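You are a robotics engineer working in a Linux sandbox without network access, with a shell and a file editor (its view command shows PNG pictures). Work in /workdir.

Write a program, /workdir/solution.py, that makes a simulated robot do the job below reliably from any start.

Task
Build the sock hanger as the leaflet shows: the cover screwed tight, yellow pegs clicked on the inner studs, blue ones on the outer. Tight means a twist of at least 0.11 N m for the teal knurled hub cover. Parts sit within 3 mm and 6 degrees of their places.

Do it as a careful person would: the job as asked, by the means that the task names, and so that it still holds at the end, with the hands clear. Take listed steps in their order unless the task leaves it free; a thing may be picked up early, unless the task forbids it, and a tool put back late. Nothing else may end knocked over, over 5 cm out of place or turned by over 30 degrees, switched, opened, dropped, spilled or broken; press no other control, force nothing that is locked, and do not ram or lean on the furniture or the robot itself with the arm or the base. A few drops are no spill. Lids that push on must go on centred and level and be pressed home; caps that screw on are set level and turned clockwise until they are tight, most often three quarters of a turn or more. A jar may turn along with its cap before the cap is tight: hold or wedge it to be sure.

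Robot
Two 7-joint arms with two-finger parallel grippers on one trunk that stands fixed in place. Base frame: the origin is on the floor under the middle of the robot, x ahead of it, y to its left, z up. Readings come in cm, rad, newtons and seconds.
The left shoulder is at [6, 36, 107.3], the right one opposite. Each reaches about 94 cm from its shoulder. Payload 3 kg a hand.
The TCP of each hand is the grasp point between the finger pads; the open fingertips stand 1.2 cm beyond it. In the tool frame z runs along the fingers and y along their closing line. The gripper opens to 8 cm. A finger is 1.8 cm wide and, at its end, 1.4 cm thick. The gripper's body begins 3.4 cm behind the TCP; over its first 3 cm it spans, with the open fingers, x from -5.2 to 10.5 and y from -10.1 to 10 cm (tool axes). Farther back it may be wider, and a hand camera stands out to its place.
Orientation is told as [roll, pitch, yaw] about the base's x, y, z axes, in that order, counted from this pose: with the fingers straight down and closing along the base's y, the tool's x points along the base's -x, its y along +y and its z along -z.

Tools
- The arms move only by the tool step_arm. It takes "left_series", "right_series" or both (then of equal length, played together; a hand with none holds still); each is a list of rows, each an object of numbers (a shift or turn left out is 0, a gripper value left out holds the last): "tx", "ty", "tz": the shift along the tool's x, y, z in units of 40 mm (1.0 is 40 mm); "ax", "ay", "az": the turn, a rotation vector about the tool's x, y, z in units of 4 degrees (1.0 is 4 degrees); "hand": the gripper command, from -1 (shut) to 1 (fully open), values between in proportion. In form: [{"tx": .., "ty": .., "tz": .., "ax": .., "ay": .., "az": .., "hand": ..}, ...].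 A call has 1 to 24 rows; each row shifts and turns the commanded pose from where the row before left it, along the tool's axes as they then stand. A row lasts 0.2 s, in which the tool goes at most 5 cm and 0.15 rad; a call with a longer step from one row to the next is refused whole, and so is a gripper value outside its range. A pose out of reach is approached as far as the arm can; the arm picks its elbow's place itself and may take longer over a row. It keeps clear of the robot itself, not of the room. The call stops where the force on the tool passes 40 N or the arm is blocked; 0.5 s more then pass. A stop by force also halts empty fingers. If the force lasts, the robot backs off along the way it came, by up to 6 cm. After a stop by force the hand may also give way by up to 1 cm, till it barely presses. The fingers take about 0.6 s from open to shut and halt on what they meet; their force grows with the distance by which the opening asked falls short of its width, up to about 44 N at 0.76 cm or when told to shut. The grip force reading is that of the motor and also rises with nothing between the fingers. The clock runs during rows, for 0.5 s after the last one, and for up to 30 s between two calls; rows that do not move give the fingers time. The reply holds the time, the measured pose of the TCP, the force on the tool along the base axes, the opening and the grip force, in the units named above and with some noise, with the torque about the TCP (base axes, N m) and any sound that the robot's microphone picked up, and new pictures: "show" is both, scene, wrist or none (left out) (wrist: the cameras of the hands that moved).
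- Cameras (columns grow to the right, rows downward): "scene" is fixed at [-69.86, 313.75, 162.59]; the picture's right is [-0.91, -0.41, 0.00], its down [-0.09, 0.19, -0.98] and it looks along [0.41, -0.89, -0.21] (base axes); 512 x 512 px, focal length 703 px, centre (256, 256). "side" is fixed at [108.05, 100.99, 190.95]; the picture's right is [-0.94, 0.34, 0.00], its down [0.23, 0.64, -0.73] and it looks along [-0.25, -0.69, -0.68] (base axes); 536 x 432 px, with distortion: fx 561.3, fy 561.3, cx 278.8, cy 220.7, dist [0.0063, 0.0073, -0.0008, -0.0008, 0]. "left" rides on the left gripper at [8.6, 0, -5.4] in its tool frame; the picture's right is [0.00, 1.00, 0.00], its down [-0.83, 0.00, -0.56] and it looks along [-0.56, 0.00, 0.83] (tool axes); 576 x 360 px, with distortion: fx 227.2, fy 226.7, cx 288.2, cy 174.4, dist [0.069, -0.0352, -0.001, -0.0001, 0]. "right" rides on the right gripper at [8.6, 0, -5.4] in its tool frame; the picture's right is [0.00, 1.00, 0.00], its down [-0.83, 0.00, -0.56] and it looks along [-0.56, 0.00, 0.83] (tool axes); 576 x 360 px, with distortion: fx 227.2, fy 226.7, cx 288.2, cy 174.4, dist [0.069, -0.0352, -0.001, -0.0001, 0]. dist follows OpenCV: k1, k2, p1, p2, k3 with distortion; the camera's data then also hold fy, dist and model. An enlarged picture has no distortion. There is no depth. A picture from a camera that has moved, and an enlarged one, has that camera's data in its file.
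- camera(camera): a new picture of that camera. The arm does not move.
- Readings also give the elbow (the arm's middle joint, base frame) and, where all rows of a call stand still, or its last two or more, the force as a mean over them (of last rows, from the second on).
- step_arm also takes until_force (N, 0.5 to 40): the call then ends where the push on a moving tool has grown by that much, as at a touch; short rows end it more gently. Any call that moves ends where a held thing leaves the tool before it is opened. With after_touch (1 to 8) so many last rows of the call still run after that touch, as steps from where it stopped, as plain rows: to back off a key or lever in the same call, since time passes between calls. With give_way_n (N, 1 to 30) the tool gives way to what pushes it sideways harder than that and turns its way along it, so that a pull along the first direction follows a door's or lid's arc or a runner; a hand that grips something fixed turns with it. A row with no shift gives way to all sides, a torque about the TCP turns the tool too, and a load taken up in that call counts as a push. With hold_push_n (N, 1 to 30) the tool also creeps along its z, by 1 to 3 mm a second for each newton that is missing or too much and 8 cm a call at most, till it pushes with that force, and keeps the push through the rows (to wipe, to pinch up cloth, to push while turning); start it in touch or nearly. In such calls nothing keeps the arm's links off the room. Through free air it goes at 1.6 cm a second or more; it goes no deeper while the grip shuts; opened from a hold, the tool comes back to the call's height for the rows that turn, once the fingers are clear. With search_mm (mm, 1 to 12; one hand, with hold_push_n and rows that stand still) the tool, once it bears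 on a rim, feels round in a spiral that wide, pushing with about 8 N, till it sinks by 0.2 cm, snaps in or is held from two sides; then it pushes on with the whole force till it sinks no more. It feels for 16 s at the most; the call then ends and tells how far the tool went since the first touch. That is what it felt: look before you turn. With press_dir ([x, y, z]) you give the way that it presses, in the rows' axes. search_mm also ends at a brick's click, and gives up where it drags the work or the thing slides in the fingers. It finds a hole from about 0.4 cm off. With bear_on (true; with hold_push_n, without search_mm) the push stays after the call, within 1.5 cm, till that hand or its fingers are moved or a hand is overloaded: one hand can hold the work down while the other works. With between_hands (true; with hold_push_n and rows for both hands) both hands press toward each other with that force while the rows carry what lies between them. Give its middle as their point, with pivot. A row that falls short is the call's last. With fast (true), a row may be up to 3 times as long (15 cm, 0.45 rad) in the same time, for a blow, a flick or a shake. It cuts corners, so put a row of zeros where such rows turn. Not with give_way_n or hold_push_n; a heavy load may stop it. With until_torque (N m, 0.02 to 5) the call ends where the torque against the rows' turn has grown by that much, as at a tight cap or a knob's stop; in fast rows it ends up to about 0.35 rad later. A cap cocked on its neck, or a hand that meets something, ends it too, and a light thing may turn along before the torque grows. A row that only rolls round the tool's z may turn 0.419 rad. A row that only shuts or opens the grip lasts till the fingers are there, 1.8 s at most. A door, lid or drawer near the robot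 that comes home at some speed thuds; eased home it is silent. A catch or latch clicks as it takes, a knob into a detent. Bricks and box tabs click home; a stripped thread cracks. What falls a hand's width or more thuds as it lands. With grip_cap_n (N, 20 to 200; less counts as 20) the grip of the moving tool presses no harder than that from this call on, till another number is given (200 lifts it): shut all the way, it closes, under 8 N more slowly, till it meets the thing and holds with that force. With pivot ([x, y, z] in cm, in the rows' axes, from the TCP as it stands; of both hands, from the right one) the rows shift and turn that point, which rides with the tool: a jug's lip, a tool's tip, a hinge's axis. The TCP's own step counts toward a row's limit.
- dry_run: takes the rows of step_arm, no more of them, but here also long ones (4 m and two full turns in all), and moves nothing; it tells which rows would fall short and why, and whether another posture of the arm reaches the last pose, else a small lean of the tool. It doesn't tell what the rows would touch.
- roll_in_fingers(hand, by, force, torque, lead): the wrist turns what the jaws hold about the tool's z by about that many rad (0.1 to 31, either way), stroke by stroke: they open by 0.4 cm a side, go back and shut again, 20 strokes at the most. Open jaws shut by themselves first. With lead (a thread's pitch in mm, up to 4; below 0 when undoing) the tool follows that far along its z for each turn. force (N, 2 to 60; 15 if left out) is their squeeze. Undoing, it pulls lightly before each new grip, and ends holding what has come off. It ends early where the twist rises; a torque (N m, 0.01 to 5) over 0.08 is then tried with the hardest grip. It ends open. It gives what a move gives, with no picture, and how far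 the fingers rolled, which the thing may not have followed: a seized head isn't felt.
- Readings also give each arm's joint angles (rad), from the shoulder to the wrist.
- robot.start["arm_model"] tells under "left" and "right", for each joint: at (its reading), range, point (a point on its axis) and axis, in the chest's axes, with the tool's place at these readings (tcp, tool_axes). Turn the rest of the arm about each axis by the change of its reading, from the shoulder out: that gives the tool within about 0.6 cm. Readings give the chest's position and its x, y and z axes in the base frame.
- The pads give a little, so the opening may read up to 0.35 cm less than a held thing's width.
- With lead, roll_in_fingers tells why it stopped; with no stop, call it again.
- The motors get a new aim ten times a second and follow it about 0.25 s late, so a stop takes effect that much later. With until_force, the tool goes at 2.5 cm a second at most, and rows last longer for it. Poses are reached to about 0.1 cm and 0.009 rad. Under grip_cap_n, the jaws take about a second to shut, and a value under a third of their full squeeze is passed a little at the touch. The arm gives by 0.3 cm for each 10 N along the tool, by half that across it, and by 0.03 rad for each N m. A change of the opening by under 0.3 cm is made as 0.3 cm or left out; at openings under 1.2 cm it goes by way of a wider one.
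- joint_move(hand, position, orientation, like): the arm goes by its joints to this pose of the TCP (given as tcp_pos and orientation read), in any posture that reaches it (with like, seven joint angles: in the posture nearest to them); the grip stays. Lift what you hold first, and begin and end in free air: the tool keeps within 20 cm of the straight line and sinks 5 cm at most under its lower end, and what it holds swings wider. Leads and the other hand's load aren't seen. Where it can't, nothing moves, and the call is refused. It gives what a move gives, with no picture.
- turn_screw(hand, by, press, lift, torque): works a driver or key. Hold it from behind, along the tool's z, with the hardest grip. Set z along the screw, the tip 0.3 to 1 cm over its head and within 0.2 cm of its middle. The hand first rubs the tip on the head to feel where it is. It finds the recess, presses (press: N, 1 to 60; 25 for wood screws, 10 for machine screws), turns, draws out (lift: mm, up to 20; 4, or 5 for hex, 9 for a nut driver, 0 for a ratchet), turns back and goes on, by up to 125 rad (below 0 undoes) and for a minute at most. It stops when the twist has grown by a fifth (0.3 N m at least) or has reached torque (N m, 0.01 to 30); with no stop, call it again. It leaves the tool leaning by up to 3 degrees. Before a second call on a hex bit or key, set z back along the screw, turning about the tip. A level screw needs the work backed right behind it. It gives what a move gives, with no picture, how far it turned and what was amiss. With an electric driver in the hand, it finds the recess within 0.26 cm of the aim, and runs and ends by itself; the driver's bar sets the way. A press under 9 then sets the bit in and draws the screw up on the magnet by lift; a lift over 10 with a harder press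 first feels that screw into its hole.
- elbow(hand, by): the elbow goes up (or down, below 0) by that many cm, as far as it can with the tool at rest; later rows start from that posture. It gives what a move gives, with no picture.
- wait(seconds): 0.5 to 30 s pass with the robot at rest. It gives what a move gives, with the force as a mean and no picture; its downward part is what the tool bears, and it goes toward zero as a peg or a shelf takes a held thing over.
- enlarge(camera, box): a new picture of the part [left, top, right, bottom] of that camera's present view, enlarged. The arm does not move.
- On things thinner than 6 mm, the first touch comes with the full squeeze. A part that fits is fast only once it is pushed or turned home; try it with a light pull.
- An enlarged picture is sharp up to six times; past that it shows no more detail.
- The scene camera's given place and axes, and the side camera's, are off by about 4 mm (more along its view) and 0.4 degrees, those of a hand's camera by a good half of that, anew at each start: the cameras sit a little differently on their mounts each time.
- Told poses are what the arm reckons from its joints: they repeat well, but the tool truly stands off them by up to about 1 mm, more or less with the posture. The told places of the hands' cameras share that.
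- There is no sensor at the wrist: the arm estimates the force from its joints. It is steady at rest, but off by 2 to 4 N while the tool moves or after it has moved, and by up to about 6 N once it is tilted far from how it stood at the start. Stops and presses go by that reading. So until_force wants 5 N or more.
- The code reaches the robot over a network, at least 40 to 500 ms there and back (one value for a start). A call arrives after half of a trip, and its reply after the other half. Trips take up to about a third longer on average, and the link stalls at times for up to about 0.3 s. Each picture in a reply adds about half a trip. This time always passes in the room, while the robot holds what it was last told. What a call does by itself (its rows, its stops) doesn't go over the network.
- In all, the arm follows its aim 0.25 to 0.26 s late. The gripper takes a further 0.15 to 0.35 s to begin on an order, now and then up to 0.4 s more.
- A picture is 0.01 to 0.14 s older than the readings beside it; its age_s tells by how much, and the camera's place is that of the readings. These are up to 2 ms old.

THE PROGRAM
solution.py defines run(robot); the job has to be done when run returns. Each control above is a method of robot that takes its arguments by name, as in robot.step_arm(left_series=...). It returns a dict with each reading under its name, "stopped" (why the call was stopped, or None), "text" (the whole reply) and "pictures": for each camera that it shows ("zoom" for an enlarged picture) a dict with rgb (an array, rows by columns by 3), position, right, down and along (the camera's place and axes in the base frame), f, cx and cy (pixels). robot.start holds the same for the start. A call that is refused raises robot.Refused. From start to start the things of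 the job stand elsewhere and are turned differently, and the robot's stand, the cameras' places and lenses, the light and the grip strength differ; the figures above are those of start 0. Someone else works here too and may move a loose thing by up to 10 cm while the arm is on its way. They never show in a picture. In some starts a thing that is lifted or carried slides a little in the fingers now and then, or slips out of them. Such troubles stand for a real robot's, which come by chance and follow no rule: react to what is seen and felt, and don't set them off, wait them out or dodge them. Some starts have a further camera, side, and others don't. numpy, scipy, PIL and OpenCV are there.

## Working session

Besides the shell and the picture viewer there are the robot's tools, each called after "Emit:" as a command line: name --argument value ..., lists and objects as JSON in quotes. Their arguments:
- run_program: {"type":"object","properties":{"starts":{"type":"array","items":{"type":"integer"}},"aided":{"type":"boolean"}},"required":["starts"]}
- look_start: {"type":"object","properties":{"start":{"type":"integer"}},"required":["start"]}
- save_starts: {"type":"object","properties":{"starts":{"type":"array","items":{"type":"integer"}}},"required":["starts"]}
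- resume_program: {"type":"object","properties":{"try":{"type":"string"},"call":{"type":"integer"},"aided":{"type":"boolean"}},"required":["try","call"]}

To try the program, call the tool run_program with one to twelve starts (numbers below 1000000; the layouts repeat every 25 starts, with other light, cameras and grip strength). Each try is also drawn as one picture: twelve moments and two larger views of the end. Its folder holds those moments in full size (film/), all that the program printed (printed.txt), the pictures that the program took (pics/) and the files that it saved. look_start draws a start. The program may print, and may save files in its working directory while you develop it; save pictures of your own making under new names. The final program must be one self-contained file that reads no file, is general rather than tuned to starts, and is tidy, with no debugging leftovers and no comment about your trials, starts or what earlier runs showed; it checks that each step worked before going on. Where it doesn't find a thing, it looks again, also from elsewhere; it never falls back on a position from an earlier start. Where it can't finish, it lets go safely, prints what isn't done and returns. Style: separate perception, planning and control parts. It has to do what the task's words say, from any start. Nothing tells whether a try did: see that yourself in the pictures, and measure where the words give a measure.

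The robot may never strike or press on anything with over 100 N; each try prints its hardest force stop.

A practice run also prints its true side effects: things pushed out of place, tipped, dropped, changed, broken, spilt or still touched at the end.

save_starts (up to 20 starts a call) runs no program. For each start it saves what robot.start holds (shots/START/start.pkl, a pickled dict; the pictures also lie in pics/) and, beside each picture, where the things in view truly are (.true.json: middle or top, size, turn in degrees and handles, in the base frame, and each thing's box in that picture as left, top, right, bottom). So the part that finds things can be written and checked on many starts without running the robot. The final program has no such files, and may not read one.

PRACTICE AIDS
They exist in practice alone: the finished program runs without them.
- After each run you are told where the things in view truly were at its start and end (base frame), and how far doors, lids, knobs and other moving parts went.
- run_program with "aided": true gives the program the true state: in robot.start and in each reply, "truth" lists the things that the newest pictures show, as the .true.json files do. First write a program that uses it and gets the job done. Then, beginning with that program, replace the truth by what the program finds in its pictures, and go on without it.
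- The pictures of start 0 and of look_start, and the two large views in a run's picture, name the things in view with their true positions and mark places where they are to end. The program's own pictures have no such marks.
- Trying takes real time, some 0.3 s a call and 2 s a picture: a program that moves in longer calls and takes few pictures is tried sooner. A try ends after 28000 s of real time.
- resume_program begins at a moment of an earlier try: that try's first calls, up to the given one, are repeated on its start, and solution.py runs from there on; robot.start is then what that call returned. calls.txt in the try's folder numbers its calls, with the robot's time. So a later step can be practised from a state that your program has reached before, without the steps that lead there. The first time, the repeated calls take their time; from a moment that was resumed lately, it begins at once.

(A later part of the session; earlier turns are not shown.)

```bash
cd /workdir; cat src/40_survey.py
```

```text
HUES = {"wood": (12, 34, 0.5), "yellow": (36, 62, 0.5), "teal": (168, 203, 0.25), "blue": (208, 245, 0.4)}

# Maps of the table top: rows run along x, columns along y.
MAP_CORNER, MAP_CELL, MAP_SIZE = np.array([42.0, -62.0]), 0.2, (320, 620)
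MAP_POINTS = MAP_CORNER + MAP_CELL * np.indices(MAP_SIZE).transpose(1, 2, 0)


def map_value(layer, points):
    cells = np.clip(((points[..., :2] - MAP_CORNER) / MAP_CELL).round().astype(int), 0, np.array(MAP_SIZE) - 1)
    return layer[cells[..., 0], cells[..., 1]]


def map_paint(layer, outline, value):
    cv2.fillConvexPoly(layer, ((outline - MAP_CORNER) / MAP_CELL).round().astype(np.int32)[:, ::-1], value)


def map_level(z, stride=1):
    points = MAP_POINTS[::stride, ::stride]
    return np.dstack([points, np.full(points.shape[:2], z)])


def map_peak(layer):
    return MAP_POINTS[np.unravel_index(layer.argmax(), layer.shape)]


def map_disc(diameter):
    return cv2.getStructuringElement(cv2.MORPH_ELLIPSE, (int(diameter / MAP_CELL) | 1,) * 2)


def map_blobs(mask):
    """The points of each connected patch, the largest first."""
    count, labels = cv2.connectedComponents(mask.astype(np.uint8))
    return sorted((MAP_POINTS[labels == k] for k in range(1, count)), key=len, reverse=True)


def silhouette(view, things, margin):
    """The pixels that (shape, pose) pairs cover, widened by `margin` pixels."""
    mask = np.zeros(view.rgb.shape[:2], np.uint8)
    for shape, pose in things:
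        for piece in shape.pieces:
            points = apply(pose, piece)
            points = points[view.local(points)[:, 2] > 0.5]
            if len(points) > 2:
                cv2.fillConvexPoly(mask, cv2.convexHull(view.project(points).round().astype(np.int32)), 1)
    return cv2.dilate(mask, np.ones((2 * margin + 1,) * 2, np.uint8)) > 0


def colour_layers(view):
    """Pictures of where each of the parts' colours shows, balanced on the grey of the table."""
    rgb = 255 * view.light ** (1 / GAMMA)
    pale = np.ptp(rgb, axis=2) < 0.3 * rgb.max(2)
    grey = np.median(rgb[pale & (rgb.max(2) > 35)], axis=0) if pale.mean() > 0.1 else np.full(3, 90.0)
    hue, saturation, value = cv2.split(cv2.cvtColor((rgb / grey).astype(np.float32), cv2.COLOR_RGB2HSV))
    layers = {name: (hue > low) & (hue < high) & (saturation > least) & (value > 0.15)
              for name, (low, high, least) in HUES.items()}
    layers["grey"] = (saturation < 0.13) & (value > 0.4)
    layers["white"] = np.log(np.clip((rgb / grey).min(2), 0.6, 4.0))
    layers["open"] = ~silhouette(view, view.blockers, 6)
    return {name: layer.astype(np.float32) for name, layer in layers.items()}


def pale_layer(layers, scale):
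    """Where something as narrow as an arm is lighter than its surroundings; `scale` is in pixels per cm."""
    kernel = np.ones((int(3.4 * scale) | 1,) * 2, np.uint8)
    return (cv2.morphologyEx(layers["white"], cv2.MORPH_TOPHAT, kernel) > 0.25).astype(np.float32)


def find_hook(view, hub):
    """The hub's pose, turned so that the middle line of its hook lies on teal, and the share of it that does."""
    teal = cv2.GaussianBlur(colour_layers(view)["teal"], (0, 0), 0.25 * view.scale(hub[:3, 3]))
    poses = [hub @ flat_frame(0, 0, 0, yaw) for yaw in np.radians(np.arange(0, 360, 0.1))]
    shares = view.sample(view.project([apply(pose, HOOK_POINTS) for pose in poses]), teal).mean(1)
    return poses[shares.argmax()], shares.max()


class Evidence:
    """What pictures say for and against a part of one kind at any point, the known things set apart."""

    def __init__(self, views, layers, kind, known, spot):
        self.views, self.depths = views, []
        alike = [thing for thing in known if COLOURS[thing.kind] == COLOURS[kind]]
        others = [thing for thing in known if thing not in alike and thing.kind != "board"]
        for view, layer in zip(views, layers):
            margin = math.ceil(0.3 * view.focal[0] / np.linalg.norm(view.position - spot))
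            taken = silhouette(view, placed(alike), margin)
            shown = (layer[COLOURS[kind]] > 0.5) & ~taken
            disc = cv2.getStructuringElement(cv2.MORPH_ELLIPSE, (4 * margin + 1,) * 2)
            shown = cv2.morphologyEx(shown.astype(np.uint8), cv2.MORPH_CLOSE, disc) > 0
            moot = (taken | silhouette(view, placed(others), 1)) & ~shown
            inside, outside = (cv2.distanceTransform(mask.astype(np.uint8), cv2.DIST_L2, 5)
                               for mask in (shown | moot, ~shown))
            self.depths.append((inside - outside) * (layer["open"] * ~moot))

    def at(self, points):
        """For each picture: how deep (cm) each of an (n, m) array of points lies within the part's colour."""
        return np.array([np.clip(view.sample(view.project(points), depth) * view.local(points)[..., 2] / view.focal[0],
                                 -0.5, 0.6) * view.covers(points) for view, depth in zip(self.views, self.depths)])


class Survey:
    """Pictures from above, merged into maps of the table top."""

    def __init__(self, views, table=None):
        self.views = views
        self.layers = [colour_layers(view) for view in views]
        self.table = self.measure_table() if table is None else table
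        for view, layers in zip(views, self.layers):
            layers["pale"] = pale_layer(layers, view.focal[0] / (view.position[2] - self.table))
        self.top = self.find_top()
        self.backdrop = self.find_backdrop()
        inside = np.zeros(MAP_SIZE, np.uint8)
        map_paint(inside, self.top + (-6, 0), 1)
        self.field = (inside > 0) & (self.backdrop == 0)

    def stack(self, name, z, stride=1):
        """One layer of every picture laid on the level z, and where each picture shows that level."""
        points = map_level(z, stride)
        values, seen = [], []
        for view, layers in zip(self.views, self.layers):
            pixels = view.project(points)
            values.append(view.sample(pixels, layers[name]))
            seen.append(view.sample(pixels, layers["open"]) * view.covers(points))
        return np.array(values), np.array(seen, np.float32)

    def merged(self, name, height):
        """The layer at a height over the table; pictures from straight above count most."""
        values, seen = self.stack(name, self.table + height)
        for weight, view in zip(seen, self.views):
            slant = ((MAP_POINTS - view.position[:2]) ** 2).sum(2) / (view.position[2] - self.table) ** 2
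            weight /= (1 + slant) ** 4
        return (values * seen).sum(0) / (seen.sum(0) + 1e-6)

    def share(self, name, bodies):
        """For each row of points the share that shows the colour, over all pictures that hold it."""
        shown, seen = 0.0, 1e-6
        for view, layers in zip(self.views, self.layers):
            pixels = view.project(bodies)
            weight = view.sample(pixels, layers["open"]) * view.covers(bodies)
            shown, seen = shown + (view.sample(pixels, layers[name]) * weight).sum(1), seen + weight.sum(1)
        return shown / seen

    def nearest_views(self, point, count=2):
        views = [view for view in self.views if view.covers(point, 30)]
        return sorted(views, key=lambda view: np.linalg.norm(view.position - point))[:count]

    def measure_table(self):
        """The level at which the teal parts of all pictures fall on each other."""
        def agreement(z):
            values, seen = self.stack("teal", z + 0.7, stride=2)
            shared = (values * seen).sum(0)
            return (shared ** 2 - ((values * seen) ** 2).sum(0)).sum() / ((shared * (seen.sum(0) - 1)).sum() + 1)

        coarse = max(np.arange(62.0, 88.0), key=agreement)
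        return max(coarse + np.arange(-0.8, 0.9, 0.2), key=agreement)

    def find_top(self):
        """The outline of the table top: its near edge, and as far as its grey goes to both sides."""
        grey = self.merged("grey", 0)
        ys = np.arange(-45.0, 45.0, 0.5)

        def contrast(edge):
            line = np.stack([edge[0] + edge[1] * ys, ys], 1)
            return sum(np.sign(d) * map_value(grey, line + (d, 0)).mean() for d in (-2.0, -1.0, -0.3, 0.3, 1.0, 2.0))

        x, slope = max(itertools.product(np.arange(45.0, 66.0, 0.2), np.arange(-0.12, 0.121, 0.01)), key=contrast)
        rows = (MAP_POINTS[:, 0, 0] > x + 3) & (MAP_POINTS[:, 0, 0] < x + 25)
        ys = MAP_POINTS[0, grey[rows].mean(0) > 0.6, 1]
        far = MAP_POINTS[-1, 0, 0]
        return hull_of([(x + slope * y + ahead, y) for y in (ys.min(), ys.max()) for ahead in (0, far - x)])

    def find_backdrop(self):
        """Heights of what stands along the far side, taken as a steep ramp: the white leaflet, and all beyond reach."""
        white = cv2.morphologyEx(np.clip(self.merged("white", 0), 0, 0.45), cv2.MORPH_CLOSE, map_disc(4.0))
        beyond = np.cumsum(white[::-1] - 0.24, axis=0)[::-1]
        ys, far = MAP_POINTS[0, :, 1], MAP_POINTS[-1, 0, 0]
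        mask, best = (MAP_POINTS[..., 0] > far - 3).astype(np.uint8), (0.0, None)
        for x, slope in itertools.product(np.arange(85.0, far, 0.3), np.arange(-0.5, 0.51, 0.02)):
            foot = np.stack([x + slope * ys, ys], 1)
            sums = np.cumsum(map_value(beyond, foot))
            last = (sums - np.minimum.accumulate(sums)).argmax()
            first = sums[:last + 1].argmin()
            if sums[last] - sums[first] > best[0]:
                best = (sums[last] - sums[first], foot[[first, last]])
        if best[0]:
            map_paint(mask, hull_of(np.vstack([best[1], best[1] + ((20, -8), (20, 8))])), 1)
        return np.minimum(1.5 * MAP_CELL * cv2.distanceTransform(cv2.dilate(mask, map_disc(2.0)), cv2.DIST_L2, 5), 30)

    def teal(self):
        return (self.merged("teal", 0.6) * self.field).astype(np.float32)

    def hub(self):
        """The pose of the teal disc that has a hook, or None."""
        teal = cv2.GaussianBlur(self.teal(), (0, 0), 1.0)
        discs = cv2.filter2D(teal, -1, map_disc(2 * HUB_RADIUS) / map_disc(2 * HUB_RADIUS).sum(dtype=np.float32))
        inner = discs > 0.8 * cv2.dilate(discs, map_disc(8.0))
        centres = MAP_POINTS[::2, ::2][(inner & (discs > 0.45))[::2, ::2]]
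        side = np.cross(np.gradient(HOOK_POINTS, axis=0), UP)
        side *= 1.1 / np.linalg.norm(side, axis=1, keepdims=True)
        best = (0.25, None)
        for yaw in np.radians(np.arange(0, 360, 2.0)) if len(centres) else ():
            on, left, right = (map_value(teal, centres[:, None] + apply(flat_frame(0, 0, 0, yaw), points)[:, :2])
                               for points in (HOOK_POINTS, HOOK_POINTS + side, HOOK_POINTS - side))
            score = (on - np.maximum(left, right)).mean(1) * map_value(discs, centres)
            if score.max() > best[0]:
                best = (score.max(), flat_frame(*centres[score.argmax()], self.table, yaw))
        return best[1]

    def cover(self, hub):
        """The pose that the loose cover has if it lies flat; it is taken to lie on the hub if no other teal shows."""
        teal = self.teal()
        disc = map_disc(2 * COVER_RADIUS) / map_disc(2 * COVER_RADIUS).sum(dtype=np.float32)
        beside = teal * (np.linalg.norm(MAP_POINTS - hub[:2, 3], axis=2) > HUB_RADIUS + 0.5)
        whole, extra = (cv2.filter2D(layer, -1, disc) for layer in (teal, beside))
        centre = map_peak(whole + 0.5 * extra - (extra < 0.08) * (1 + 0.02 * np.linalg.norm(MAP_POINTS - hub[:2, 3], axis=2))
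                          - (whole < 0.6) * 2)
        pose = flat_frame(*centre, self.table, 0)
        return fit_pose(COVER, pose, self.nearest_views(pose[:3, 3]), ROUND).pose

    def bars(self, count, spared=()):
        """Up to `count` white bars of an arm's size, as arm poses; `spared` outlines are left out."""
        white = self.merged("white", 1.2)
        ridge = np.clip(cv2.morphologyEx(white, cv2.MORPH_TOPHAT, map_disc(3.4)) / 0.45, 0, 1).astype(np.float32)
        ridge *= self.field
        for outline in spared:
            map_paint(ridge, outline, 0)
        offsets = (np.indices((75, 75)).transpose(1, 2, 0) - 37) * MAP_CELL
        angles = np.radians(np.arange(0, 180, 3.0))
        scores = []
        for angle in angles:
            along, across = np.abs(offsets @ heading(angle)), np.abs(offsets @ heading(angle + math.pi / 2))
            core, flank = (along < 6.9) & (across < 0.6), (along < 6.9) & (across > 1.1) & (across < 1.7)
            scores.append(cv2.filter2D(ridge, -1, (core / core.sum() - 0.7 * flank / flank.sum()).astype(np.float32)))
        scores, bars = np.array(scores), []
        while scores.max() > 0.45 and len(bars) < count:
            k, *cell = np.unravel_index(scores.argmax(), scores.shape)
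            middle, angle = MAP_POINTS[tuple(cell)], angles[k]
            offset = MAP_POINTS - middle
            taken = (np.abs(offset @ heading(angle)) < 9) & (np.abs(offset @ heading(angle + math.pi / 2)) < 1.2)
            for j in np.flatnonzero(np.abs(wrap(angles - angle, math.pi)) < 0.35):
                scores[j][taken] = 0
            if depth_in(self.top, middle) > -1:
                bars.append(self.arm_on_bar(white, middle, angle))
        return bars

    def arm_on_bar(self, white, middle, angle):
        """The arm's pose, its hole being the darker of the bar's two ends."""
        poses = [flat_frame(*middle, self.table, angle + turn) @ frame((-ARM_MIDDLE, 0, 0)) for turn in (0, math.pi)]
        pose = fit_pose(ARM, poses[0], self.nearest_views(np.append(middle, self.table)), basis=frame((ARM_MIDDLE, 0, 0))).pose
        poses = [pose, pose @ flat_frame(2 * ARM_MIDDLE, 0, 0, math.pi)]
        hole = [(x, y, 0) for x in (-0.2, 0, 0.2) for y in (-0.15, 0.15)]
        return min(poses, key=lambda pose: map_value(white, apply(pose, hole)).mean())

    def board(self):
        """The pose of the wooden board that the pegs stand on, or None."""
        values, seen = self.stack("wood", self.table + BOARD_TOP)
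        wood = cv2.morphologyEx(((values * seen).max(0) > 0.6).astype(np.uint8), cv2.MORPH_OPEN, map_disc(0.8))
        for points in map_blobs(cv2.morphologyEx(wood * self.field, cv2.MORPH_CLOSE, map_disc(2.4))):
            centre, size, angle = cv2.minAreaRect(points.astype(np.float32))
            if min(size) > 1.5 * BOARD_HALF[1] and max(size) < 2.6 * BOARD_HALF[0]:
                pose = flat_frame(*centre, self.table, math.radians(angle + 90 * (size[0] < size[1])))
                views = self.nearest_views(pose[:3, 3])
                pose = fit_pose(BOARD, pose, [view.tints() for view in views], stages=(0.6,) + STAGES).pose
                return fit_pose(BOARD, pose, views, stages=STAGES[1:]).pose
        return None

    def showing(self, thing):
        """The share of an arm, a peg or the cover that shows its colour at or close to its place."""
        if thing.kind == "arm":
            body = grid(np.arange(0.8, ARM_END, 1.0), (-0.2, 0.2), [0.9])
        elif thing.kind == "cover":
            body = ring(COVER_RADIUS - 0.5, 0.2)
        else:
            body = grid((-0.45, 0.45), (-0.3, 0.3), (2.4, 3.0, 4.2, 5.0, 5.8))
        shifts = grid(np.arange(-0.6, 0.7, 0.2), np.arange(-0.6, 0.7, 0.2), [0.0])
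        return self.share(COLOURS[thing.kind], shifts[:, None] + apply(thing.pose, body)).max()

    def standing_peg(self, pose):
        """The peg that stands near this pose, or None."""
        peg = max((Thing(colour, pose) for colour in STUDS), key=self.showing)
        return peg if self.showing(peg) > 0.68 else None

    def patches(self, colour, count, known):
        """Up to `count` places on the table where a peg's colour shows that the known things do not account for."""
        evidence = Evidence(self.views, self.layers, colour, known, np.append(self.views[0].position[:2], self.table))
        score = np.max([evidence.at(map_level(self.table + z, 2)).sum(0) for z in (0.7, 1.4, 2.2, 3.0, 4.4)], axis=0)
        score = cv2.GaussianBlur(np.maximum(score, 0) * self.field[::2, ::2], (0, 0), 1.0)
        points, poses = MAP_POINTS[::2, ::2], []
        while score.max() > 0.15 and len(poses) < count:
            near = np.linalg.norm(points - points[np.unravel_index(score.argmax(), score.shape)], axis=2) < PEG_TOP - 1
            poses.append(flat_frame(*np.average(points[near], axis=0, weights=score[near]), self.table, 0))
            score[near] = 0
        return poses


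class Scan:
    """Close pictures from several sides of a part that may lie anyhow."""

    def __init__(self, views, hunch, known, table):
        self.views, self.hunch, self.known, self.table = views, hunch, known, table
        self.blockers = placed(thing for thing in known if thing.kind != "board"
                               and np.linalg.norm(thing.middle - hunch.middle) < 18)

    def spines(self):
        """The lines of the part's length that account for most of its colour, as frames: lying, and steeper."""
        spot = np.append(self.hunch.middle[:2], self.table)
        layers = [colour_layers(view) for view in self.views]
        for view, layer in zip(self.views, layers):
            layer["pale"] = pale_layer(layer, view.scale(spot))
        evidence = Evidence(self.views, layers, self.hunch.kind, self.known, spot)
        line = np.linspace(-1, 1, 11)[:, None] * (SPINES[self.hunch.kind][1] - 0.3, 0, 0)
        pitches = np.arange(0, 0.35, 0.1) if self.hunch.kind == "arm" else np.linspace(0, math.pi / 2, 11)
        centres = spot + grid(np.arange(-3.6, 3.7, 0.3), np.arange(-3.6, 3.7, 0.3), np.arange(0.6, 5.8, 0.3))
        centres = centres[np.argsort(-evidence.at(centres[:, None] + line[3:8] * 0.2).mean((0, 2)))[:300]]
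        rays = np.array([(spot - view.position) / math.dist(spot, view.position) for view in self.views])
        bands = collections.defaultdict(list)
        for yaw, pitch in itertools.product(np.radians(np.arange(0, 360, 5)), pitches):
            axes = rotation((0, 0, yaw)) @ rotation((0, pitch, 0))
            points = centres[:, None] + line @ axes.T
            lengths = np.linalg.norm(np.cross(rays, axes[:, 0]), axis=1) + 0.2
            score = lengths @ evidence.at(points).mean(2) - np.maximum(self.table + 0.45 - points[:, -1, 2], 0)
            bands[int(pitch / 0.6)].append((score.max(), frame(centres[score.argmax()], axes)))
        best = [max(band, key=lambda item: item[0]) for band in bands.values()]
        return [spine for _, spine in sorted(best, key=lambda item: -item[0])]

    def refine(self, pose):
        """Searches and fits a long part near a pose."""
        shape, own = self.hunch.shape, SPINES[self.hunch.kind][0]
        lever = SPINES[self.hunch.kind][1]
        sigma = (0.6, 0.4, 0.4, 0.3, 0.1, 0.1)
        for spans in ((1.0, 0.4, 0.4, 0, 0, 0), (0, 0.2, 0.4, 0, 0.6 / lever, 0.4 / lever)):
            pose = search_pose(shape, pose, self.views, spans, 0.2, self.blockers, own, lever)
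        pose = fit_pose(shape, pose, self.views, sigma, (0.35, 0.25, 0.15), self.blockers, own).pose
        pose = search_pose(shape, pose, self.views, (1.5, 0.15, 0.15, 0.15, 0, 0), 0.15, self.blockers, own, lever=1)
        return fit_pose(shape, pose, self.views, sigma, STAGES[1:], self.blockers, own)

    def fit_long_part(self):
        """Tries both ways round and every roll about a spine, and goes on from the best fits."""
        own = SPINES[self.hunch.kind][0]
        rolls = np.radians(np.arange(-90, 91 if self.hunch.kind == "arm" else 90, 30))
        for spine in self.spines():
            fits = [self.refine(spine @ flat_frame(0, 0, 0, turn) @ roll_frame(roll) @ inverse(own))
                    for turn, roll in itertools.product((0, math.pi), rolls)]
            for _ in range(2):
                fits += [self.refine(fit.pose) for fit in sorted(fits, key=lambda fit: -fit.support)[:2]]
            yield from fits
            if max(fit.support for fit in fits) > 0.65:
                return

    def fit_cover(self):
        """Tries the heights at which it can lie."""
        for height in (0.0, 0.5, 1.0, 1.5, 2.0):
            pose = flat_frame(*self.hunch.pose[:2, 3], self.table + height, 0)
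            pose = search_pose(COVER, pose, self.views, (2.4, 2.4, 0, 0, 0, 0), 0.3, self.blockers)
            yield fit_pose(COVER, pose, self.views, (1, 1, 1, 0.2, 0.2, 0), (0.6, 0.45) + STAGES, self.blockers)

    def fit(self):
        """The fit that the pictures confirm best."""
        return max(self.fit_cover() if self.hunch.kind == "cover" else self.fit_long_part(), key=lambda fit: fit.support)
```

```bash
cd /workdir; cat src/42_bench.py; cat src/50_control.py
```

```text
class Bench:
    """What is known to be on the table, and which places of the hanger are filled.

    `loose` parts have known poses; `hunches` have been glimpsed, but how they lie is yet to be found out;
    `doubts` are places where a close look did not bear out what had been seen from above.
    """

    def __init__(self):
        self.table = self.top = self.backdrop = self.hub = self.board = self.site = None
        self.loose, self.hunches, self.doubts = [], [], []
        self.filled = set()
        self.skews = [0.0] * SPOKES

    def seat(self, kind, spoke=0):
        return self.hub.pose @ seat_frame(kind, spoke, self.skews[spoke])

    def vacant(self, kind):
        return [k for k in range(1 if kind == "cover" else SPOKES) if (kind, k) not in self.filled]

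    def supply(self, kind):
        return [thing for thing in self.loose if thing.kind == kind]

    def missing(self, kind):
        return len(self.vacant(kind)) - len(self.supply(kind))

    def astray(self, thing):
        """Whether an arm or a peg lies so that it cannot be fitted straight away."""
        highest = self.table + 0.25 + (BOARD_TOP if thing.kind in STUDS else 0)
        return thing.kind != "cover" and (not thing.upright or thing.pose[2, 3] > highest)

    def strays(self):
        return sorted(filter(self.astray, self.loose), key=lambda thing: -thing.middle[2])

    def crowd(self):
        """The loose things that the hanger would meet if it turned."""
        return [thing for thing in self.loose if thing.distance_to(self.hub.middle) < STAR_RADIUS + 1]

    def askew(self, limit):
        return [spoke for spoke, skew in enumerate(self.skews) if abs(skew) > limit]

    def fitted(self):
        return [Thing(kind, self.seat(kind, spoke)) for kind, spoke in sorted(self.filled)]

    def hanger(self):
        return [self.hub] + self.fitted()

    def others(self, without=None):
        """Everything but the hanger."""
        return [thing for thing in self.loose + self.hunches + [self.board] if thing not in (None, without)]

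    def things(self, without=None):
        """Everything, less one loose thing or, given the hub, less the hanger."""
        return self.others(without) + ([] if without is self.hub else self.hanger())

    def blockers(self, target):
        """The things that may hide a part of the target."""
        return placed(thing for thing in self.hanger() + self.loose if 0.6 < np.linalg.norm(thing.middle - target.middle) < 16)

    def forget(self, thing):
        if thing in self.loose:
            self.loose.remove(thing)

    def doubt(self, thing):
        """Marks a loose part that may have moved as yet to be examined."""
        self.forget(thing)
        self.hunches.append(thing)

    def admit(self, thing):
        """Takes in a part that has been examined: as fitted if it sits in a vacant place, else as loose."""
        height = (thing.pose[2, 3] if thing.upright else thing.corners[:, 2].min()) - self.table
        if thing.upright:
            thing.pose = flat_frame(*thing.pose[:3, 3], yaw_of(thing.pose))
        if height < 0.2:
            thing.pose = shifted(thing.pose, z=-height)
        for spoke in self.vacant(thing.kind) if thing.upright or thing.kind in STUDS and thing.pose[2, 2] > 0.98 else ():
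            off = inverse(self.seat(thing.kind, spoke)) @ thing.pose
            if (math.hypot(*off[:2, 3]) < 0.6 and abs(off[2, 3]) < (0.85 if thing.kind == "cover" else 0.3)
                    and (thing.kind != "arm" or abs(yaw_of(off)) < 0.1)):
                return self.filled.add((thing.kind, spoke))
        self.loose.append(thing)

    def read(self, survey, untouched):
        """Takes over what a survey shows, and tells whether that is all; `untouched` parts are taken to lie flat."""
        pose = survey.hub()
        if pose is None:
            return False
        kept = [thing for thing in self.loose if not untouched and survey.showing(thing) > 0.68]
        self.top, self.backdrop, self.loose, self.hunches = survey.top, survey.backdrop, [], []
        self.read_hub(survey, pose)
        self.read_board(survey)
        self.loose += [thing for thing in kept if all(thing.kind != peg.kind or math.dist(thing.middle, peg.middle) > 2 for peg in self.loose)]
        self.filled -= {(kind, spoke) for kind, spoke in self.filled if (kind != "arm" or self.vacant("cover"))
                        and survey.showing(Thing(kind, self.seat(kind, spoke))) < 0.3}
        spared = [thing.outline for thing in self.things() if thing.kind == "arm"]
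        flat = [Thing("arm", pose) for pose in survey.bars(self.missing("arm"), spared)]
        if self.missing("cover"):
            flat.append(Thing("cover", survey.cover(self.hub.pose)))
        (self.loose if untouched else self.hunches).extend(flat)
        for colour in filter(self.missing, STUDS):
            self.hunches += [Thing(colour, pose) for pose in survey.patches(colour, self.missing(colour) + 1, self.things())]
        return all(sum(thing.kind == kind for thing in self.hunches) >= self.missing(kind) for kind in ("arm", *STUDS))

    def read_hub(self, survey, pose):
        self.hub = Thing("hub", pose)
        views = survey.nearest_views(self.hub.middle, 4)
        if self.table is None:
            self.site = pose = fit_pose(HUB, pose, views, (1, 1, 1, 0, 0, 0.02), (0.6, 0.45) + STAGES).pose
            self.table = survey.table = pose[2, 3]
        self.hub.pose = fit_pose(HUB_OUTLINE, pose, [view.tints() for view in views], (1, 1, 0, 0, 0, 0.1),
                                 (0.45,) + STAGES, placed(self.fitted())).pose

    def read_board(self, survey):
        pose = survey.board()
        self.board = None if pose is None else Thing("board", pose)
        if self.board:
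            pegs = filter(None, (survey.standing_peg(pose @ frame(pin)) for pin in BOARD_PINS))
            self.loose += [peg for peg in pegs if all(math.dist(peg.middle, place) > 2 for place in self.doubts)]

    def read_cover(self, view):
        """The cover on its post, from a close picture; the hub is put under it. None if it is not there."""
        pegs = placed(thing for thing in self.fitted() if thing.kind in STUDS)
        start = shifted(frame(self.hub.pose[:3, 3]), z=(ARM_SIDE + THREAD_START) / 2)
        start = search_pose(COVER, start, [view], (0.9, 0.9, 0.3, 0, 0, 0), 0.15, pegs)
        fit = fit_pose(COVER, start, [view], (0.3, 0.3, 0.4, 0.005, 0.005, 0), blockers=pegs)
        if fit.support < 0.5:
            return None
        self.hub.pose = flat_frame(*fit.pose[:2, 3], self.hub.pose[2, 3], yaw_of(self.hub.pose))
        return Thing("cover", frame(fit.pose[:3, 3]))

    def read_hanger(self, view):
        """Finds the hub's turn by its hook, and the skews of its arms, in a picture of the whole; tells whether all show."""
        self.hub.pose, share = find_hook(view, self.hub.pose)
        supports = [share]
        for spoke in range(SPOKES):
            arm = Thing("arm", self.hub.pose @ spoke_frame(spoke))
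            start = search_pose(ARM, arm.pose, [view], (0, 0, 0, 0, 0, 0.08), 0.2, self.blockers(arm), lever=ARM_END)
            fit = fit_pose(ARM, start, [view], (0.04, 0.04, 0, 0, 0, 0.05), blockers=self.blockers(arm))
            self.skews[spoke] = wrap(yaw_of(fit.pose) - yaw_of(arm.pose))
            supports.append(fit.support)
        return min(supports) > 0.4


# ============================================================================
# Control
# ============================================================================

FULL_OPENING = 8.0


class Mishap(Exception):
    """A step did not go as planned; the table has to be looked over again."""


class Load:
    """A thing in the jaws, with its pose in the tool's frame."""

    def __init__(self, thing, held, grip):
        self.thing, self.held, self.grip = thing, held, grip


class Hand:
    """One arm with its gripper and camera; `misgivings` make the grips dearer that have lately ended in a mishap."""

    # How far (cm) the tool gives way outward for each newton with which it presses down.
    GIVE = 0.013

    def __init__(self, rig, side):
        self.rig, self.side = rig, side
        start = rig.reading
        self.reach = Reach(np.array(start["chest position"]) + start["arm_model"][side]["point"][0])
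        self.lens = start["pictures"][side]
        self.mount, self.calibrated = np.zeros(6), False
        self.bias, self.offset, self.skew = np.zeros(3), np.zeros(3), np.eye(3)
        self.load = self.last_grip = None
        self.pressing = False
        self.misgivings = collections.Counter()

    def read(self, name):
        return self.rig.reading[f"{self.side}_{name}"]

    @property
    def position(self):
        return self.read("tcp_pos") + self.offset + self.bias

    @property
    def pose(self):
        """The tool's pose as read, brought in line with the camera's place in the last picture."""
        turn = Rotation.from_euler("xyz", self.read("orientation")).as_matrix()
        return frame(self.position, self.skew @ turn @ FINGERS_DOWN)

    @property
    def width(self):
        return self.read("grip_width")

    @property
    def push(self):
        """The force with which the tool presses down."""
        return self.read("force")[2]

    @property
    def twisted(self):
        """Whether the upper arm has rolled so far that the shoulder's joints may run out of range."""
        return abs(self.read("joint angles")[2]) > 1.0

    @property
    def holding(self):
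        return abs(self.width - self.load.grip.width) < 0.3

    @property
    def load_pose(self):
        return self.pose @ self.load.held

    def tool_for(self, pose):
        """The tool's pose that puts the load at this pose."""
        return pose @ inverse(self.load.held)

    def step(self, rows, **options):
        """Plays rows; tells whether nothing stopped them and none fell short."""
        reply = self.rig.call("step_arm", **{f"{self.side}_series": rows}, **options)
        return not reply["stopped"] and "out of reach" not in reply["text"]

    def move(self, *goals, step=4.5, opening=None, **options):
        """Goes through the poses by `step` cm a row, halting at each; tells whether nothing stopped it."""
        poses = [self.pose]
        for goal in goals:
            poses += self.reach.path(poses[-1], goal, step) + [goal]
        poses.pop()
        for first in range(1, len(poses), 24):
            rows, last = [], poses[first - 1]
            for pose in poses[first:first + 24]:
                change = inverse(last) @ pose
                values = np.concatenate([change[:3, 3] / 4, np.degrees(rotvec(change[:3, :3])) / 4])
                rows.append(dict(zip(("tx", "ty", "tz", "ax", "ay", "az"), map(float, values))))
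                if opening is not None:
                    rows[-1]["hand"] = 2 * opening / FULL_OPENING - 1
                last = pose
            if not self.step(rows, **options):
                return False
        return True

    def shift_rows(self, shift, count):
        shift = self.pose[:3, :3].T @ shift / (4 * count)
        return [dict(zip(("tx", "ty", "tz"), map(float, shift)))] * count

    def nudge(self, x=0.0, y=0.0, z=0.0, step=0.5):
        """Shifts the commanded pose along the base axes, whatever the tool bears on."""
        count = min(max(1, math.ceil(math.hypot(x, y, z) / step)), 23)
        return self.step(self.shift_rows((x, y, z), count) + [{}])

    def lower(self, pose):
        """Goes gently down to a pose, or till the load bears on something."""
        if not self.move(pose, step=0.4, until_force=9):
            self.nudge(z=max(self.push - 2, 0) / 30)

    def settle(self, pose):
        """Brings the load to a pose as closely as the arm can."""
        if not self.move(self.tool_for(pose), step=1.5):
            raise Mishap(f"the {self.load.thing.kind} part cannot be brought to its place")
        for _ in range(4):
            error = pose[:3, 3] - self.load_pose[:3, 3]
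            if math.hypot(*error[:2]) < 0.055 and abs(error[2]) < 0.08:
                break
            self.nudge(*(0.7 * error))

    def press(self, push, **options):
        """Presses down on what lies under the tool without sliding over it; returns how far the arm gives way outward."""
        give = self.GIVE * push * heading(self.reach.bearing(self.position))
        self.step(self.shift_rows((*-give, 0), 2) + [{}] * 2, hold_push_n=push, **options)
        return give

    def ease_off(self, give):
        """Ends a press, again without sliding."""
        self.nudge(*give, max(self.push - 2, 0) / 20)

    def screw(self, angle, push, torque):
        """Turns the tool clockwise about its axis while pressing down, at most till the twist has grown by `torque`."""
        give, count = self.press(push), min(math.ceil(abs(angle) / 0.05), 24)
        if self.step([{"az": math.degrees(angle) / (4 * count)}] * count, hold_push_n=push, until_torque=torque):
            self.ease_off(give)

    def untwist(self, pose):
        """Goes to a pose in free air by the joints, in the posture with the elbow straight up."""
        out = pose[:2, 3] - self.reach.shoulder[:2]
        like = [-self.reach.sign * math.atan2(out[1], out[0]), 0.2, 0.0, 2.0, 0.0, 1.0, -1.0]
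        self.rig.call("joint_move", hand=self.side, position=pose[:3, 3].tolist(),
                      orientation=[0.0, 0.0, tool_angles(pose)[0]], like=like)

    def open(self, opening):
        self.step([{"hand": 2 * opening / FULL_OPENING - 1}])

    def view_of(self, picture):
        view = View(dict(picture, position=picture["position"] + self.bias), self.mount)
        view.tool = view.told @ inverse(CAMERA_IN_TOOL)
        view.blockers = [(Shape(screens=gripper_pieces(self.width)), view.tool)]
        self.offset = self.offset + view.tool[:3, 3] - self.position
        self.skew = rotation(rotvec(view.tool[:3, :3] @ self.pose[:3, :3].T @ self.skew))
        return view

    def picture(self):
        return self.view_of(self.rig.call("camera", camera=self.side)["pictures"][self.side])

    def close_up(self, points, border=0.5):
        """An enlarged picture that holds these points."""
        camera = self.pose @ CAMERA_IN_TOOL
        wide = View(dict(self.lens, position=camera[:3, 3], right=camera[:3, 0], down=camera[:3, 1],
                         along=camera[:3, 2]), self.mount)
        pixels = np.clip(wide.project(points), 0, wide.size)
        half = np.ptp(pixels, axis=0) / 2 + border * wide.scale(np.mean(points, axis=0))
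        half = wide.size / 2 * np.clip((2 * half / wide.size).max(), 1 / 6, 1)
        middle = np.clip((pixels.min(0) + pixels.max(0)) / 2, half, wide.size - half)
        corners = [int(v) for v in np.concatenate([middle - half, middle + half]).round()]
        return self.view_of(self.rig.call("enlarge", camera=self.side, box=corners)["pictures"]["zoom"])


class Rig:
    """The robot with its latest readings."""

    def __init__(self, robot):
        self.robot, self.reading = robot, dict(robot.start)
        self.left, self.right = self.hands = Hand(self, "left"), Hand(self, "right")

    def call(self, name, **arguments):
        try:
            reply = getattr(self.robot, name)(**arguments)
        except self.robot.Refused as refusal:
            raise Mishap(f"the robot refused a call: {refusal}") from None
        self.reading.update(reply)
        return reply

    def heard(self, sound):
        return any(line.startswith("heard") and sound in line for line in self.reading["text"].splitlines())
```

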